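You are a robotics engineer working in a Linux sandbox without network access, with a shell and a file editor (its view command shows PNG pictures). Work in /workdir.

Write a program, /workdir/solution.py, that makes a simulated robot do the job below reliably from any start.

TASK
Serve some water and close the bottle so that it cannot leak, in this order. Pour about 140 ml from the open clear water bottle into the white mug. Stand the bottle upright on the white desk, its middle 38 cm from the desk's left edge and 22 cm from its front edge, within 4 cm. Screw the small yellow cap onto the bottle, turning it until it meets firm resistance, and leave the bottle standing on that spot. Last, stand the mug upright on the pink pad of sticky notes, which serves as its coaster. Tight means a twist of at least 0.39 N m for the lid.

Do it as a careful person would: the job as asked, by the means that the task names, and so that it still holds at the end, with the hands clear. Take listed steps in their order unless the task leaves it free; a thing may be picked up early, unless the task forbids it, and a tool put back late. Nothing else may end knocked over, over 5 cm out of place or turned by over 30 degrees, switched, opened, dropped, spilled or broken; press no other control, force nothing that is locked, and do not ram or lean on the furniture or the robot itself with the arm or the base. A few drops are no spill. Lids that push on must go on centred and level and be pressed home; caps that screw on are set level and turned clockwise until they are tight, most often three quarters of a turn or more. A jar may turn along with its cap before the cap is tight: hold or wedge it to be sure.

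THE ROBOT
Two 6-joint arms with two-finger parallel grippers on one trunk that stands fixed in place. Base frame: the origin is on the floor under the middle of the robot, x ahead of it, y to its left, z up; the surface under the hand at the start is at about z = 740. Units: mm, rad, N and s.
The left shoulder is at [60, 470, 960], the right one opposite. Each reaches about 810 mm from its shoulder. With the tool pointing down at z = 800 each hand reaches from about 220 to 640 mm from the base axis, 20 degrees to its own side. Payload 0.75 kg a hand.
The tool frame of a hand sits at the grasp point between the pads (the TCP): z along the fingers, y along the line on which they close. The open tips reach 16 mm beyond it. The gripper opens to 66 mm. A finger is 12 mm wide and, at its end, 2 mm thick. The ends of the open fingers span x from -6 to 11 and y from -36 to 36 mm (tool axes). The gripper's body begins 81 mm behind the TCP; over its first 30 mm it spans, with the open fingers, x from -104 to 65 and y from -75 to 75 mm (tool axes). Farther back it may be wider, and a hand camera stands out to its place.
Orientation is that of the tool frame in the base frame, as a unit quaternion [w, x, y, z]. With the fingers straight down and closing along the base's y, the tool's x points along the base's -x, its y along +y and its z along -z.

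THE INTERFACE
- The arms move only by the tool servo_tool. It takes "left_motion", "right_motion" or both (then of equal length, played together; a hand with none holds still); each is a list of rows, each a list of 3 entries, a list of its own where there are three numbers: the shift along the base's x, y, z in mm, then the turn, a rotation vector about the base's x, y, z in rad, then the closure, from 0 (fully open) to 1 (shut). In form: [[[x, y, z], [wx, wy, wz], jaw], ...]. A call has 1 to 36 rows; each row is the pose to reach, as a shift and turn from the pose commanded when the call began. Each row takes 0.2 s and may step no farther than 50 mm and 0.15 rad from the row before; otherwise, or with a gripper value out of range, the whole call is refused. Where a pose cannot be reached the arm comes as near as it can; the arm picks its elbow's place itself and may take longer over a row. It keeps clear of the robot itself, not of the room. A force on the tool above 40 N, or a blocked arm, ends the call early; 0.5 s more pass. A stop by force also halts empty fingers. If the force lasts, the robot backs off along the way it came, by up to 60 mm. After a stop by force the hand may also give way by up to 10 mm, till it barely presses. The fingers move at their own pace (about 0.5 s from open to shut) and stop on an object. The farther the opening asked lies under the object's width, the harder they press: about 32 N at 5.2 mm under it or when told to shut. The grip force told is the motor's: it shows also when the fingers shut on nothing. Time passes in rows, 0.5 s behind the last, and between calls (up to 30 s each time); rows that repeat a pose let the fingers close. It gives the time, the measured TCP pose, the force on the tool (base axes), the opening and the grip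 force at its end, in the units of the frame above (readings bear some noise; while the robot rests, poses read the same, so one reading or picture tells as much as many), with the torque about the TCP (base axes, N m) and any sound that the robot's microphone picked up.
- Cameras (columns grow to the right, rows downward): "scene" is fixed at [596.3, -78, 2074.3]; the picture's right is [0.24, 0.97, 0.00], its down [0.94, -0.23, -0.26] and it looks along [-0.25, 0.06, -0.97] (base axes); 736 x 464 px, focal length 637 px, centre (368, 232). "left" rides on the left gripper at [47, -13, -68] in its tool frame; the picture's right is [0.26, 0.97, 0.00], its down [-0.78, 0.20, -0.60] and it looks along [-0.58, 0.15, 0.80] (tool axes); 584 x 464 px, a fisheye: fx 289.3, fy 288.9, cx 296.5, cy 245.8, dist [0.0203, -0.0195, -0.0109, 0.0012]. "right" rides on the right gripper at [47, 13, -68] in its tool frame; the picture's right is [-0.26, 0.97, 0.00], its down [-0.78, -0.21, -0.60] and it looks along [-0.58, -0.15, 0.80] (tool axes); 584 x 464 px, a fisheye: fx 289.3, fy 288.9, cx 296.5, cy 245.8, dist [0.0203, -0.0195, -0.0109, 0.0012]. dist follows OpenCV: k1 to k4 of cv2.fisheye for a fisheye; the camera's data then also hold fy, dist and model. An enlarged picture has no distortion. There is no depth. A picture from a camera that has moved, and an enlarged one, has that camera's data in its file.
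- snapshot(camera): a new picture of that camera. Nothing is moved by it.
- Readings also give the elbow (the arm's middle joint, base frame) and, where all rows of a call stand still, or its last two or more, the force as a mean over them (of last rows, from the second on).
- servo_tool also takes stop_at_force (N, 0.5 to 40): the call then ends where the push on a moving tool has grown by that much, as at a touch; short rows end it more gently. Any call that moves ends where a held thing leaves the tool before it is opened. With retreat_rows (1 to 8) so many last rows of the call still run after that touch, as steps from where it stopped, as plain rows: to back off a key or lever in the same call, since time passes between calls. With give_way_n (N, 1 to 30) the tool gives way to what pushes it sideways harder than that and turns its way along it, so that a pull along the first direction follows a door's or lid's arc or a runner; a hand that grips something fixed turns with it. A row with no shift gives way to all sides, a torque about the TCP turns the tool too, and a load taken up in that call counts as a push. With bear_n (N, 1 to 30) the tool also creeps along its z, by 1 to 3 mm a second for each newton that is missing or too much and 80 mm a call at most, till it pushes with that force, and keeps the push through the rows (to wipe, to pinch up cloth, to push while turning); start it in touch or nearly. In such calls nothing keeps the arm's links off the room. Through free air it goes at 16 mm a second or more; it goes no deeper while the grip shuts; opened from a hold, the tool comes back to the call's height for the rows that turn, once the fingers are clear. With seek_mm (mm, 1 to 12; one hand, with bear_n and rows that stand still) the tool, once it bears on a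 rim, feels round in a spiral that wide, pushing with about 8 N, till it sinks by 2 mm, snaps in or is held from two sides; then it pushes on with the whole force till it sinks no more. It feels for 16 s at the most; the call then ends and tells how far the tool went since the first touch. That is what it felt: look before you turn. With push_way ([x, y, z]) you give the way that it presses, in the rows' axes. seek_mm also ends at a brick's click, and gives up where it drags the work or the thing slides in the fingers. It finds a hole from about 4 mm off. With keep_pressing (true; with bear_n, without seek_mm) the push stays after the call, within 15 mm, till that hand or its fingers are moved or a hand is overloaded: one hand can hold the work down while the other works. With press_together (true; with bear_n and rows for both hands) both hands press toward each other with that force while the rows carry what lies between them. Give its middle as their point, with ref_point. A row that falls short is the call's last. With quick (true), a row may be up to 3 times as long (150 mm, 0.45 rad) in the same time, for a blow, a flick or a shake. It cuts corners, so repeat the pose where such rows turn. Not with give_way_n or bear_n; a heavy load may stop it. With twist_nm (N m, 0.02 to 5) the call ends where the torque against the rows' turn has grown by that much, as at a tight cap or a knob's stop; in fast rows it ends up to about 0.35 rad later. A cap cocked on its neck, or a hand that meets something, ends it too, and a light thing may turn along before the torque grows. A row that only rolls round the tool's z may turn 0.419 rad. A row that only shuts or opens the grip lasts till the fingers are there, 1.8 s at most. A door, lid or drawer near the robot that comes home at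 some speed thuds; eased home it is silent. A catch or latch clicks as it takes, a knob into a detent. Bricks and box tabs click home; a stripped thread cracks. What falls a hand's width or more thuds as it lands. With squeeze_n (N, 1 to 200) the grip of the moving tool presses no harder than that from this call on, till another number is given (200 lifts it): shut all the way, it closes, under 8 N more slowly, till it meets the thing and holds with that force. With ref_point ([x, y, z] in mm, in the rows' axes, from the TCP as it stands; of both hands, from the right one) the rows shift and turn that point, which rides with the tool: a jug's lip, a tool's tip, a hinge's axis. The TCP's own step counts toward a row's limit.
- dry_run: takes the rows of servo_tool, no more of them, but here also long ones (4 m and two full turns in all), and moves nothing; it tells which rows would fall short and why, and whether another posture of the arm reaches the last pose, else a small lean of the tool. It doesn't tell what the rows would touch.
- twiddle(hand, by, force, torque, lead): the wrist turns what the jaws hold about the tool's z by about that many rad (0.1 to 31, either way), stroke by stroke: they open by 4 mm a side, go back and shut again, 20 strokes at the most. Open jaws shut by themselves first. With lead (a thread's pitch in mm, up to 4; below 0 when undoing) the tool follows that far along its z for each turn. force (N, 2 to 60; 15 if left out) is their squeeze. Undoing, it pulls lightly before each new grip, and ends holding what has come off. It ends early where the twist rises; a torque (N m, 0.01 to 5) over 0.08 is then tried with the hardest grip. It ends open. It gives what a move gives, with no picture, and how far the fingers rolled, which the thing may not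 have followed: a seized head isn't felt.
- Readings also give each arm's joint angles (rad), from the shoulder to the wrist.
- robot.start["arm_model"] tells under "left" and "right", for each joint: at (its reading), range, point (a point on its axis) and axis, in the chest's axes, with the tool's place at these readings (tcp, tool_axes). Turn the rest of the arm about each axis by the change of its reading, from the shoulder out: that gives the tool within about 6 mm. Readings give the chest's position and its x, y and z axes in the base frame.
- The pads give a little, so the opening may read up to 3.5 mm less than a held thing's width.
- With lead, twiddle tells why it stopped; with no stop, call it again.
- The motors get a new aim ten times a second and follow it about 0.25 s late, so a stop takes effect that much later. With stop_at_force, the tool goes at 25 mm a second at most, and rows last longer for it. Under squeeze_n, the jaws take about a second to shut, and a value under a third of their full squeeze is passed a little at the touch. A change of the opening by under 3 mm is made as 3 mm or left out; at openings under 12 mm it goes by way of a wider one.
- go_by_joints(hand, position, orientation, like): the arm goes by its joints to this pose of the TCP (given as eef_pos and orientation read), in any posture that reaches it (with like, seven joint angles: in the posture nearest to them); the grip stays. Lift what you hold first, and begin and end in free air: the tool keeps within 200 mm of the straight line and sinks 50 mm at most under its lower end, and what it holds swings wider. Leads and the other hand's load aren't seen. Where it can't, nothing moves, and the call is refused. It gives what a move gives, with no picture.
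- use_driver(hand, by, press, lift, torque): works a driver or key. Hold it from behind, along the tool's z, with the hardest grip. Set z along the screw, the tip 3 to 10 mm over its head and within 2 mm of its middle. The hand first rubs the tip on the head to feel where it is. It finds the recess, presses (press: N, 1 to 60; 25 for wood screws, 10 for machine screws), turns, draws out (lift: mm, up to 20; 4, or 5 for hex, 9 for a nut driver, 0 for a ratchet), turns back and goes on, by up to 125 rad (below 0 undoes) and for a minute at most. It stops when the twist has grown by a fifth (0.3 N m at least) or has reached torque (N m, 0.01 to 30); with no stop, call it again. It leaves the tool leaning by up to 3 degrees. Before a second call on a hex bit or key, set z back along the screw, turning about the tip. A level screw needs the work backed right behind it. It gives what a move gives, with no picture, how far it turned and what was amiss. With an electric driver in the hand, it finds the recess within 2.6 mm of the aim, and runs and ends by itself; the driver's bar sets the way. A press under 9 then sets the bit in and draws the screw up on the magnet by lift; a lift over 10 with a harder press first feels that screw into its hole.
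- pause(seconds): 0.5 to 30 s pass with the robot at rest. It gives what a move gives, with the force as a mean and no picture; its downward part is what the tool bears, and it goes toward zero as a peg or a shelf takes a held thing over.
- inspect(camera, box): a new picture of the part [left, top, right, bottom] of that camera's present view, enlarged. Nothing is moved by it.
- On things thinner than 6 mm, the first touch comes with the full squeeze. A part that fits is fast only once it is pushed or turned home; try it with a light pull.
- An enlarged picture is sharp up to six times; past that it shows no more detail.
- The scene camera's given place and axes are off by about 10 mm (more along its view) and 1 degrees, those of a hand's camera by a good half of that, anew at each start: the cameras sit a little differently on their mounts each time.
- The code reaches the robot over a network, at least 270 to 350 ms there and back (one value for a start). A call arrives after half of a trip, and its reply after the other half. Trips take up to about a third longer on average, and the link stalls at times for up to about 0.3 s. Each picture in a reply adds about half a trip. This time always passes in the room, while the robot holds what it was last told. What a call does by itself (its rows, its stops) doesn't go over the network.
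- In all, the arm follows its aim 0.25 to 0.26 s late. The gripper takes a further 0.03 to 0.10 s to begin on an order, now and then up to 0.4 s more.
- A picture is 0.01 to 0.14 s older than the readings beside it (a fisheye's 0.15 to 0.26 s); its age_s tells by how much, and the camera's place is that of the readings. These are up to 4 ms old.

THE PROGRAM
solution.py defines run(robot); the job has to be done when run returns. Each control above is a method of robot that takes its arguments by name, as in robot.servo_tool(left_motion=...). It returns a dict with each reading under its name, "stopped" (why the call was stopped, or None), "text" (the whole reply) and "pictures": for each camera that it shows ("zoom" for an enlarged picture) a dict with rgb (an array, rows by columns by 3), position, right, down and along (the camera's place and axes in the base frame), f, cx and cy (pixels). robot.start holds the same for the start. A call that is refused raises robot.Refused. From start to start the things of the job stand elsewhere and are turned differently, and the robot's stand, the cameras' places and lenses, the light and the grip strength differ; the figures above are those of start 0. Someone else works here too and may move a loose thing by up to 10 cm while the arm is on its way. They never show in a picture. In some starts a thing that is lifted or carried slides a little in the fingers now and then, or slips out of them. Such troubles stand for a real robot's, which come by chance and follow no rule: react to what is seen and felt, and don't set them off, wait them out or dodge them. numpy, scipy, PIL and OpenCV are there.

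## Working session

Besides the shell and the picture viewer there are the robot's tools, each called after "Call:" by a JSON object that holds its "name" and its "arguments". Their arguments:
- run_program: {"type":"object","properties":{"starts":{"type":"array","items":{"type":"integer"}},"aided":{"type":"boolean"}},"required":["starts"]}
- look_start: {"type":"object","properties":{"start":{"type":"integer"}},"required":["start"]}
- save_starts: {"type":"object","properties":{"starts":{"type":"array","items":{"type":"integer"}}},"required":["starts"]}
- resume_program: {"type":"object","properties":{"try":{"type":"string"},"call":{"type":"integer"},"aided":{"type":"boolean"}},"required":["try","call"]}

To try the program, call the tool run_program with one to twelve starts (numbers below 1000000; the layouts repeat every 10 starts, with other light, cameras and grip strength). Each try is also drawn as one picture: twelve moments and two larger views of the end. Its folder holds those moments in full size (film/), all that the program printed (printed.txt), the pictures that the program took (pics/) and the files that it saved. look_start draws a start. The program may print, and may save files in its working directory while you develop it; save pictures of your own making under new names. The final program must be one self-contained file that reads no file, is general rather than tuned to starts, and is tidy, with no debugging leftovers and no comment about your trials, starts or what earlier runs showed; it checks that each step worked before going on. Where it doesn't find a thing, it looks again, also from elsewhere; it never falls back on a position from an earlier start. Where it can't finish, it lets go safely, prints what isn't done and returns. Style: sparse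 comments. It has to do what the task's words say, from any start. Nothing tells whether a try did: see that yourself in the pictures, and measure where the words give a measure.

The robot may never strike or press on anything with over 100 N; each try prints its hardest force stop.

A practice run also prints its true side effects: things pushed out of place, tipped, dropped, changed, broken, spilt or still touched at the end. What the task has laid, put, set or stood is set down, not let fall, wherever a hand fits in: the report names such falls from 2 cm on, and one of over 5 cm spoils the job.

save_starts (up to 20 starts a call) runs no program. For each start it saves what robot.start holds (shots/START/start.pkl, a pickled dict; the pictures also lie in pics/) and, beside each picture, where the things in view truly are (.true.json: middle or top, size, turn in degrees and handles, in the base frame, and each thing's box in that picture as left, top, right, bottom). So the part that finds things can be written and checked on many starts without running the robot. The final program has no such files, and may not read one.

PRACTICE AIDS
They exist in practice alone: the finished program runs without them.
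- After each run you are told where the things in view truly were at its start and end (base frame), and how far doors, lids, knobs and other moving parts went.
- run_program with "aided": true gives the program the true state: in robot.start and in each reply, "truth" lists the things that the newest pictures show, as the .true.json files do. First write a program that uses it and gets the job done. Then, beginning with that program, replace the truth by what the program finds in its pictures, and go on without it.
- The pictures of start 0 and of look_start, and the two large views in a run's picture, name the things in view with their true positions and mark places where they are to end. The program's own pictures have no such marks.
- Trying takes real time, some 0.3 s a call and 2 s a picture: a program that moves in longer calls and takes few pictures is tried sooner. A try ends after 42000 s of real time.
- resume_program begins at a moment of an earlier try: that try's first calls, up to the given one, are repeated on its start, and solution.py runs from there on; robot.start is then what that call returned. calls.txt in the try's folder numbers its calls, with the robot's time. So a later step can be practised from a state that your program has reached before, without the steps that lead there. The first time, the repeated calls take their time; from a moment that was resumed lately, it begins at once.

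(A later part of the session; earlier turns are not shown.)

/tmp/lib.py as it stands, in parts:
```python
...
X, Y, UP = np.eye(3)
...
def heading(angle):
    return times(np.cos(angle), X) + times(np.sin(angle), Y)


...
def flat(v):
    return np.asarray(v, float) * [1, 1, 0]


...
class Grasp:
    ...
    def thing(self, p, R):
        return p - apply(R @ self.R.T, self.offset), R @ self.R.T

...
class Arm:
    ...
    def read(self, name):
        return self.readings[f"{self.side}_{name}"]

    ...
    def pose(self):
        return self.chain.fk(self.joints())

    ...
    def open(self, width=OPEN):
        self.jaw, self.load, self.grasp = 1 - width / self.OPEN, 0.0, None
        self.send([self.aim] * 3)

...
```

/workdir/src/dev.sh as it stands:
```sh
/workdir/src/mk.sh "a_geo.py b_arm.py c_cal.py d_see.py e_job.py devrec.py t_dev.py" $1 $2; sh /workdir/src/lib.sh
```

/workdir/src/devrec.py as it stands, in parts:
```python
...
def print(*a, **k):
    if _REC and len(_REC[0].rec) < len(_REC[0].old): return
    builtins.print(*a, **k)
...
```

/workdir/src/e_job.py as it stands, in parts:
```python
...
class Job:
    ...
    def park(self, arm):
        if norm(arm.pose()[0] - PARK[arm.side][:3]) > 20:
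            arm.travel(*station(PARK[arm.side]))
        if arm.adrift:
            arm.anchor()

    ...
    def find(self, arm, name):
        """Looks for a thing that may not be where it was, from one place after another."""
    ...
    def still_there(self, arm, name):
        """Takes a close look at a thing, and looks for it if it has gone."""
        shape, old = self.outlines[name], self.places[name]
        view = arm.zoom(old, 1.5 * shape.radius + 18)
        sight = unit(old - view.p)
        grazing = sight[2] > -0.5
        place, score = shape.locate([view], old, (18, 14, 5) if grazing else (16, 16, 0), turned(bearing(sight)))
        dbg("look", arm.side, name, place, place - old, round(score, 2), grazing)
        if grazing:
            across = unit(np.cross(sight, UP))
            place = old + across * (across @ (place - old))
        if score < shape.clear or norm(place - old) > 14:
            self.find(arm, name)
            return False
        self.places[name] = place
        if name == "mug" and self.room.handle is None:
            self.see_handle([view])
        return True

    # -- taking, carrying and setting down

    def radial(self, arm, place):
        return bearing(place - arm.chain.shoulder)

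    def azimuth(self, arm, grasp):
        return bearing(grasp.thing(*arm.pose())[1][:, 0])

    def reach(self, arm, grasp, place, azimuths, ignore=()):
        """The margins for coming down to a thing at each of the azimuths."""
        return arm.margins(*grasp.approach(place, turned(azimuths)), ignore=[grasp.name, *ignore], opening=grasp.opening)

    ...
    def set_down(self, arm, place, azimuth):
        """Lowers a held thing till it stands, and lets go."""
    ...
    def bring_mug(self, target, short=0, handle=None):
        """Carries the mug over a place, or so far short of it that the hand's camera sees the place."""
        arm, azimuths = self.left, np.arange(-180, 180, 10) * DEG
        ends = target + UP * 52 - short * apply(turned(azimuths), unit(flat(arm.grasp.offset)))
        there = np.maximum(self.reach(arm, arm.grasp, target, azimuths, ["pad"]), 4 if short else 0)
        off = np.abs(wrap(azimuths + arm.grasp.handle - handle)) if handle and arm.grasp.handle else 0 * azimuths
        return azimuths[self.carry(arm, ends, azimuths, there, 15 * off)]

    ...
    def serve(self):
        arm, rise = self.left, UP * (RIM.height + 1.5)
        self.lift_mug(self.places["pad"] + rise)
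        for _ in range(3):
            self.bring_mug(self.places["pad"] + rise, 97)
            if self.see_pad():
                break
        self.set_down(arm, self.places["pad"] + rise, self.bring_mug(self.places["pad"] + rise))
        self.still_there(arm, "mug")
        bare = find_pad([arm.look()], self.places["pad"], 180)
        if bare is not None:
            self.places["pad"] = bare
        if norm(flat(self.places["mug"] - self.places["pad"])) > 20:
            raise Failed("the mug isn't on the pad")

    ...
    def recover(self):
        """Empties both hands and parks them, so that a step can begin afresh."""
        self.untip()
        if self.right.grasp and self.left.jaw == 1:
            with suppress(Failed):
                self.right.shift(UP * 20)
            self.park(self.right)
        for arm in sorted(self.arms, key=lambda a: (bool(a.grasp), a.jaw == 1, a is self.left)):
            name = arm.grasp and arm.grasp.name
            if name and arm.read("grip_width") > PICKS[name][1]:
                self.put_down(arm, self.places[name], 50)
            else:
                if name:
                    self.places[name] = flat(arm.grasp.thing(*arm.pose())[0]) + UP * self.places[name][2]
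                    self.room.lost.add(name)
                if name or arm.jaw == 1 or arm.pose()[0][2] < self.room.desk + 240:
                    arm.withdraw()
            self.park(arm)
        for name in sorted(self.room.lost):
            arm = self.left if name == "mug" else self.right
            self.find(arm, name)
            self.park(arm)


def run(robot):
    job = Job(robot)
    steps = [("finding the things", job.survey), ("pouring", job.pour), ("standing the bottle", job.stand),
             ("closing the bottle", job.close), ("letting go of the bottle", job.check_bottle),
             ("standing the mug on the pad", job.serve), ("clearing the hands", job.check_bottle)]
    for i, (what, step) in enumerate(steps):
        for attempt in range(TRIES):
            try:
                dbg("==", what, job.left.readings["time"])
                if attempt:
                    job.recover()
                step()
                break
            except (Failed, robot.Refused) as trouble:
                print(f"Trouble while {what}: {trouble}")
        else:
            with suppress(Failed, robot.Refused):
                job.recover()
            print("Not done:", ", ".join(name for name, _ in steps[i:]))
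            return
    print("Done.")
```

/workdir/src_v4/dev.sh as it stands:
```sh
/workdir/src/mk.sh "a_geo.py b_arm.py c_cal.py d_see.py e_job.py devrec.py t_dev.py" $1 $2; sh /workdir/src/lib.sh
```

View /workdir/runs/031_start100/film.png

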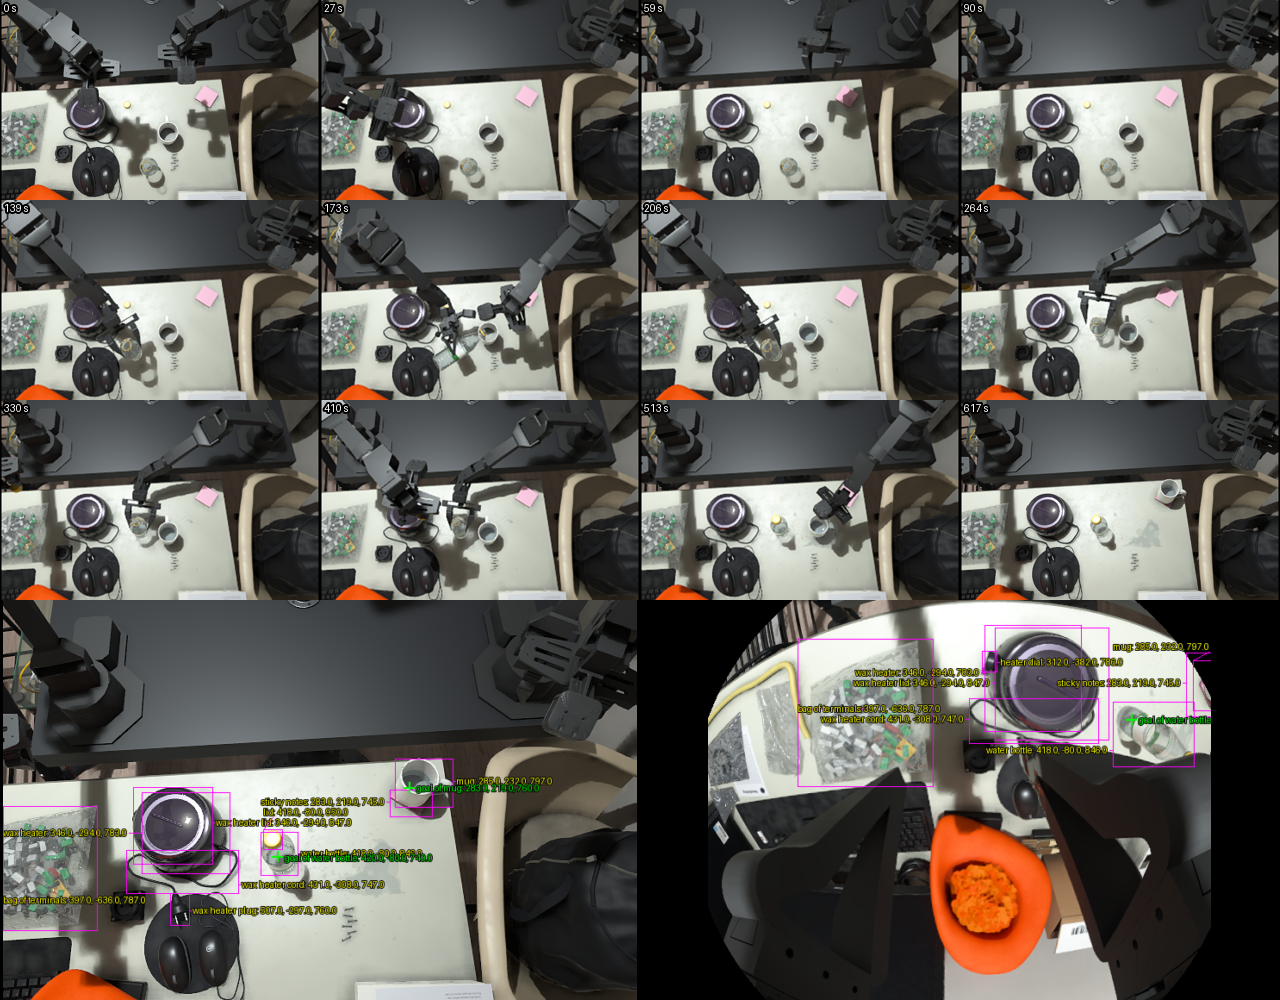

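```bash
cd /workdir/runs/031_start100; ls; ls pics | wc -l; cut -c1-260 calls.txt | sed -n 125,260p
```

```text
calls.txt
film
film.png
pics
printed.txt
solution.py
162
125 211.0 s servo_tool
126 212.5 s servo_tool
127 214.0 s servo_tool
128 215.4 s servo_tool
129 216.8 s servo_tool
130 218.2 s servo_tool
131 219.6 s servo_tool
132 220.9 s servo_tool
133 222.1 s servo_tool
134 223.7 s servo_tool
135 227.3 s servo_tool
136 227.6 s inspect
137 235.1 s servo_tool
138 235.4 s inspect
139 237.6 s servo_tool
140 238.2 s inspect
141 239.8 s servo_tool
142 241.4 s servo_tool
143 243.6 s servo_tool
144 246.8 s servo_tool
145 250.8 s servo_tool
146 255.4 s servo_tool
147 255.7 s inspect
148 258.1 s servo_tool
149 258.5 s inspect
150 260.4 s servo_tool
151 261.6 s servo_tool
152 262.8 s servo_tool
153 264.1 s servo_tool
154 266.7 s servo_tool
155 267.9 s servo_tool
156 269.1 s servo_tool
157 270.3 s servo_tool
158 272.5 s servo_tool
159 280.7 s servo_tool
160 283.5 s servo_tool
161 285.5 s servo_tool
162 285.9 s inspect
163 288.9 s servo_tool
164 290.1 s servo_tool
165 291.4 s servo_tool
166 292.6 s servo_tool
167 293.8 s servo_tool
168 296.0 s servo_tool
169 313.0 s servo_tool
170 314.2 s servo_tool
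171 322.4 s servo_tool
172 326.4 s servo_tool
173 327.4 s go_by_joints
174 328.7 s servo_tool
175 330.1 s servo_tool
176 333.1 s servo_tool
177 338.3 s servo_tool
178 346.4 s servo_tool
179 348.1 s servo_tool
180 349.4 s servo_tool
181 350.9 s servo_tool
182 352.2 s servo_tool
183 353.8 s servo_tool
184 355.2 s servo_tool
185 356.6 s servo_tool
186 357.9 s servo_tool
187 359.5 s servo_tool
188 362.7 s servo_tool
189 366.7 s servo_tool
190 370.8 s servo_tool
191 371.1 s inspect
192 373.2 s servo_tool
193 373.6 s inspect
194 375.1 s servo_tool
195 376.7 s servo_tool
196 378.9 s servo_tool
197 382.2 s servo_tool
198 386.2 s servo_tool
199 390.7 s servo_tool
200 391.0 s inspect
201 393.4 s servo_tool
202 393.8 s inspect
203 395.6 s servo_tool
204 398.4 s servo_tool
205 399.6 s servo_tool
206 402.0 s servo_tool
207 410.2 s servo_tool
208 413.0 s servo_tool
209 415.2 s servo_tool
210 415.6 s inspect
211 418.4 s servo_tool
212 419.6 s servo_tool
213 422.0 s servo_tool
214 424.0 s servo_tool
215 430.0 s servo_tool
216 433.8 s servo_tool
217 439.7 s servo_tool
218 443.6 s servo_tool
219 445.5 s servo_tool
220 446.8 s servo_tool
221 447.8 s servo_tool
222 448.8 s servo_tool
223 449.9 s servo_tool
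224 451.1 s servo_tool
225 452.8 s servo_tool
226 454.2 s servo_tool
227 459.2 s servo_tool
228 460.3 s go_by_joints
229 461.5 s servo_tool
230 463.1 s servo_tool
231 466.1 s servo_tool
232 471.3 s servo_tool
233 472.3 s go_by_joints
234 476.3 s servo_tool
235 476.6 s snapshot
236 480.2 s servo_tool
237 480.5 s snapshot
238 485.3 s servo_tool
239 485.6 s snapshot
240 490.6 s servo_tool
241 495.0 s servo_tool
242 495.3 s inspect
243 497.3 s servo_tool
244 497.7 s inspect
245 499.3 s servo_tool
246 500.5 s servo_tool
247 501.7 s servo_tool
248 503.7 s servo_tool
249 504.9 s servo_tool
250 507.2 s servo_tool
251 508.8 s servo_tool
252 512.7 s servo_tool
253 513.7 s go_by_joints
254 515.0 s servo_tool
255 516.5 s servo_tool
256 519.2 s servo_tool
257 522.2 s servo_tool
258 523.2 s go_by_joints
259 527.7 s servo_tool
260 528.0 s snapshot
```

```bash
cd /workdir/runs/031_start100; ls film; ls pics | grep png | tail -40; cut -c1-260 calls.txt | sed -n 260,310p | tr '\n' ';'
```

```text
00_0s.png
01_27s.png
02_59s.png
03_90s.png
04_139s.png
05_173s.png
06_206s.png
07_264s.png
08_330s.png
09_410s.png
10_513s.png
11_617s.png
116_zoom.png
118_zoom.png
120_zoom.png
122_zoom.png
125_zoom.png
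127_zoom.png
129_zoom.png
131_zoom.png
133_zoom.png
135_zoom.png
137_zoom.png
140_zoom.png
143_zoom.png
160_zoom.png
163_zoom.png
165_zoom.png
173_zoom.png
175_zoom.png
190_zoom.png
224_zoom.png
226_zoom.png
234_zoom.png
236_zoom.png
245_zoom.png
272_right.png
274_right.png
277_right.png
280_zoom.png
282_zoom.png
299_left.png
301_left.png
303_left.png
307_zoom.png
309_zoom.png
319_left.png
331_zoom.png
332_left.png
338_right.png
341_right.png
343_right.png
260 528.0 s snapshot;261 533.4 s servo_tool;262 533.7 s snapshot;263 538.4 s servo_tool;264 538.7 s snapshot;265 544.3 s servo_tool;266 548.4 s servo_tool;267 548.8 s inspect;268 550.8 s servo_tool;269 551.0 s inspect;270 552.6 s servo_tool;271 553.8 s servo_tool;272 555.1 s servo_tool;273 557.1 s servo_tool;274 558.3 s servo_tool;275 559.6 s servo_tool;276 561.8 s servo_tool;277 563.4 s servo_tool;278 569.9 s servo_tool;279 570.2 s snapshot;280 574.0 s servo_tool;281 575.6 s servo_tool;282 577.0 s servo_tool;283 578.4 s servo_tool;284 579.9 s servo_tool;285 581.3 s servo_tool;286 582.7 s servo_tool;287 583.9 s servo_tool;288 585.5 s servo_tool;289 587.7 s servo_tool;290 588.0 s inspect;291 588.7 s snapshot;292 590.0 s servo_tool;293 591.7 s servo_tool;294 594.1 s servo_tool;295 598.4 s servo_tool;296 602.4 s servo_tool;297 602.7 s snapshot;298 606.3 s servo_tool;299 606.6 s snapshot;300 611.3 s servo_tool;301 611.7 s snapshot;302 616.7 s servo_tool;
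```

```bash
cd /workdir/runs/031_start100; python3 -c "
import cv2,numpy as np
n=['190_zoom','245_zoom','282_zoom','309_zoom']
ims=[cv2.resize(cv2.imread(f'pics/{k}.png'),(480,480)) for k in n]
a=cv2.resize(cv2.imread('pics/301_left.png'),(604,480)); b=cv2.imread('film/11_617s.png'); print(b.shape)
b=cv2.resize(b[190:430,300:602],(604,480))
cv2.imwrite('/tmp/o.png',np.vstack([np.hstack(ims[:2]+[a]),np.hstack(ims[2:]+[b])]))
"
```

```text
(400, 640, 3)
```

View /tmp/o.png

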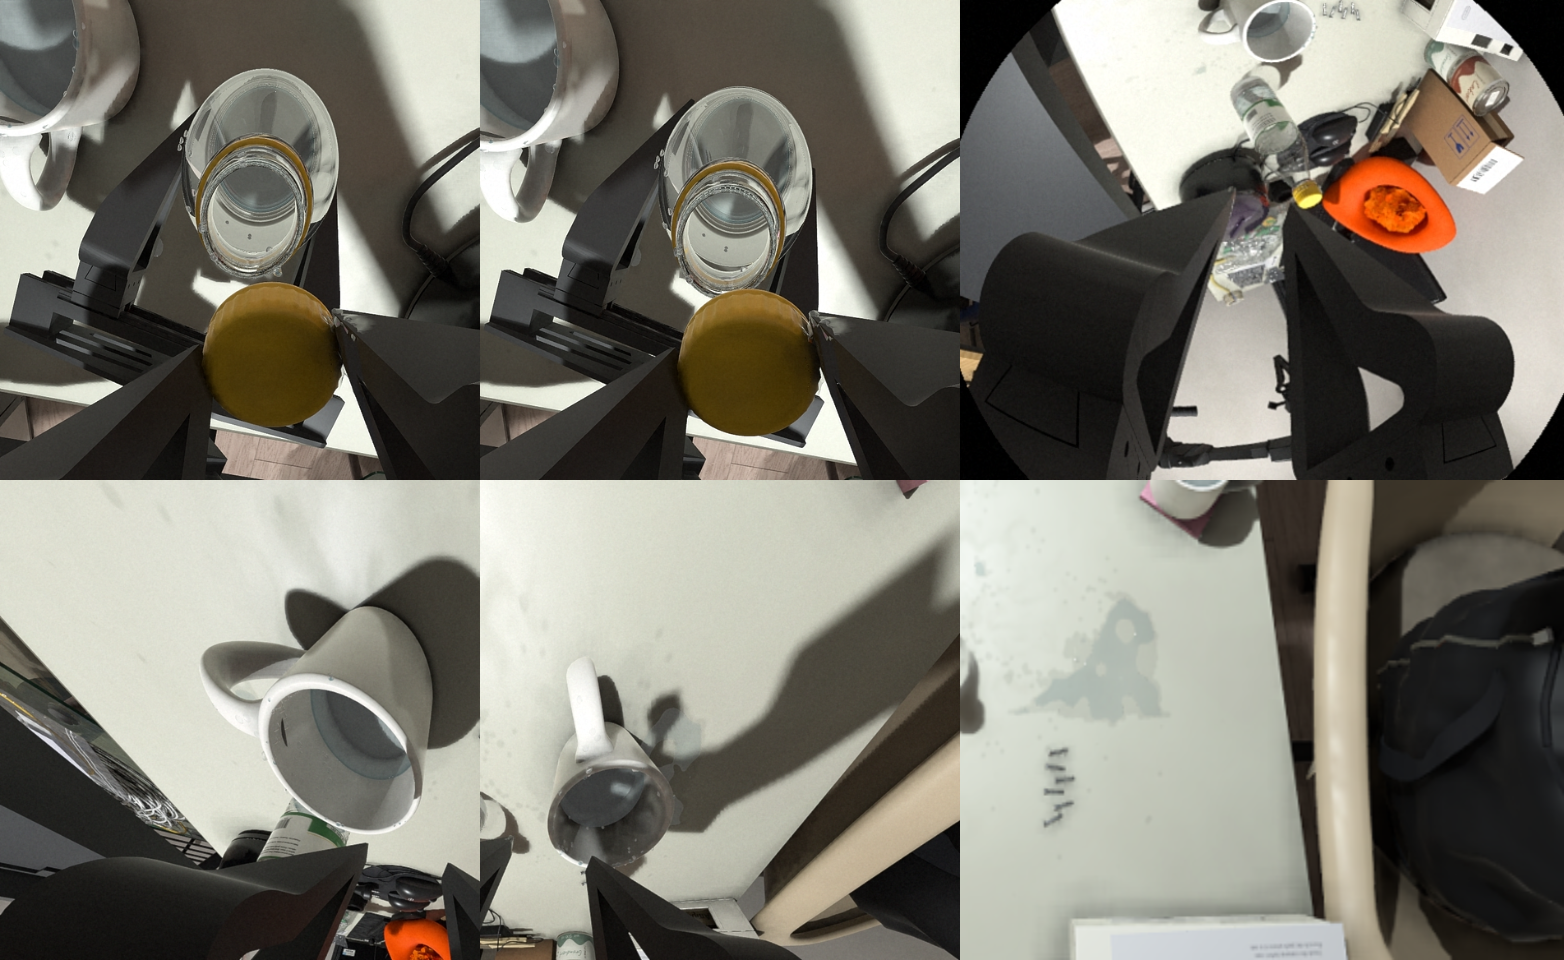

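```bash
cd /workdir; cp -r src src_v7; python3 - <<'E'
p='src/e_job.py'; s=open(p).read()
s=s.replace('''        self.set_down(arm, self.places["pad"] + rise, self.bring_mug(self.places["pad"] + rise))
''','''        azimuth = self.bring_mug(self.places["pad"] + rise)
        overhang = 0 if arm.grasp.handle is None else 6 * heading(azimuth + arm.grasp.handle)
        self.set_down(arm, self.places["pad"] + rise - overhang, azimuth)
''')
s=s.replace('''                if name:
                    self.places[name] = flat(arm.grasp.thing(*arm.pose())[0]) + UP * self.places[name][2]
                    self.room.lost.add(name)
''','''                if name:
                    self.places[name] = self.beneath(arm)
                    self.room.lost.add(name)
''')
s=s.replace('''    def reach(self, arm, grasp, place, azimuths, ignore=()):
''','''    def beneath(self, arm):
        """Where a held thing would stand if it went straight down."""
        return flat(arm.grasp.thing(*arm.pose())[0]) + UP * self.places[arm.grasp.name][2]

    def reach(self, arm, grasp, place, azimuths, ignore=()):
''')
s=s.replace('''            self.find(arm, name)
            self.park(arm)


def run''','''            self.find(arm, name)
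            self.park(arm)

    def let_go(self):
        """Sets down right where it is what couldn't be taken back."""
        for arm in self.arms:
            if arm.grasp and not self.tipping:
                self.set_down(arm, self.beneath(arm), self.azimuth(arm, arm.grasp))


def run''')
s=s.replace('''            with suppress(Failed, robot.Refused):
                job.recover()
            print("Not done:"''','''            for ending in (job.recover, job.let_go):
                with suppress(Failed, robot.Refused):
                    ending()
            print("Not done:"''')
open(p,'w').write(s)
E
sh src/dev.sh; cd src; python3 offline.py 0 3 9
```

```text
0 ok lean 0 stroke 330 robot 255s calls 103 cpu 1.7
3 ok lean 0 stroke 330 robot 250s calls 103 cpu 1.6
9 ok lean 10 stroke 200 robot 282s calls 119 cpu 2.6
```

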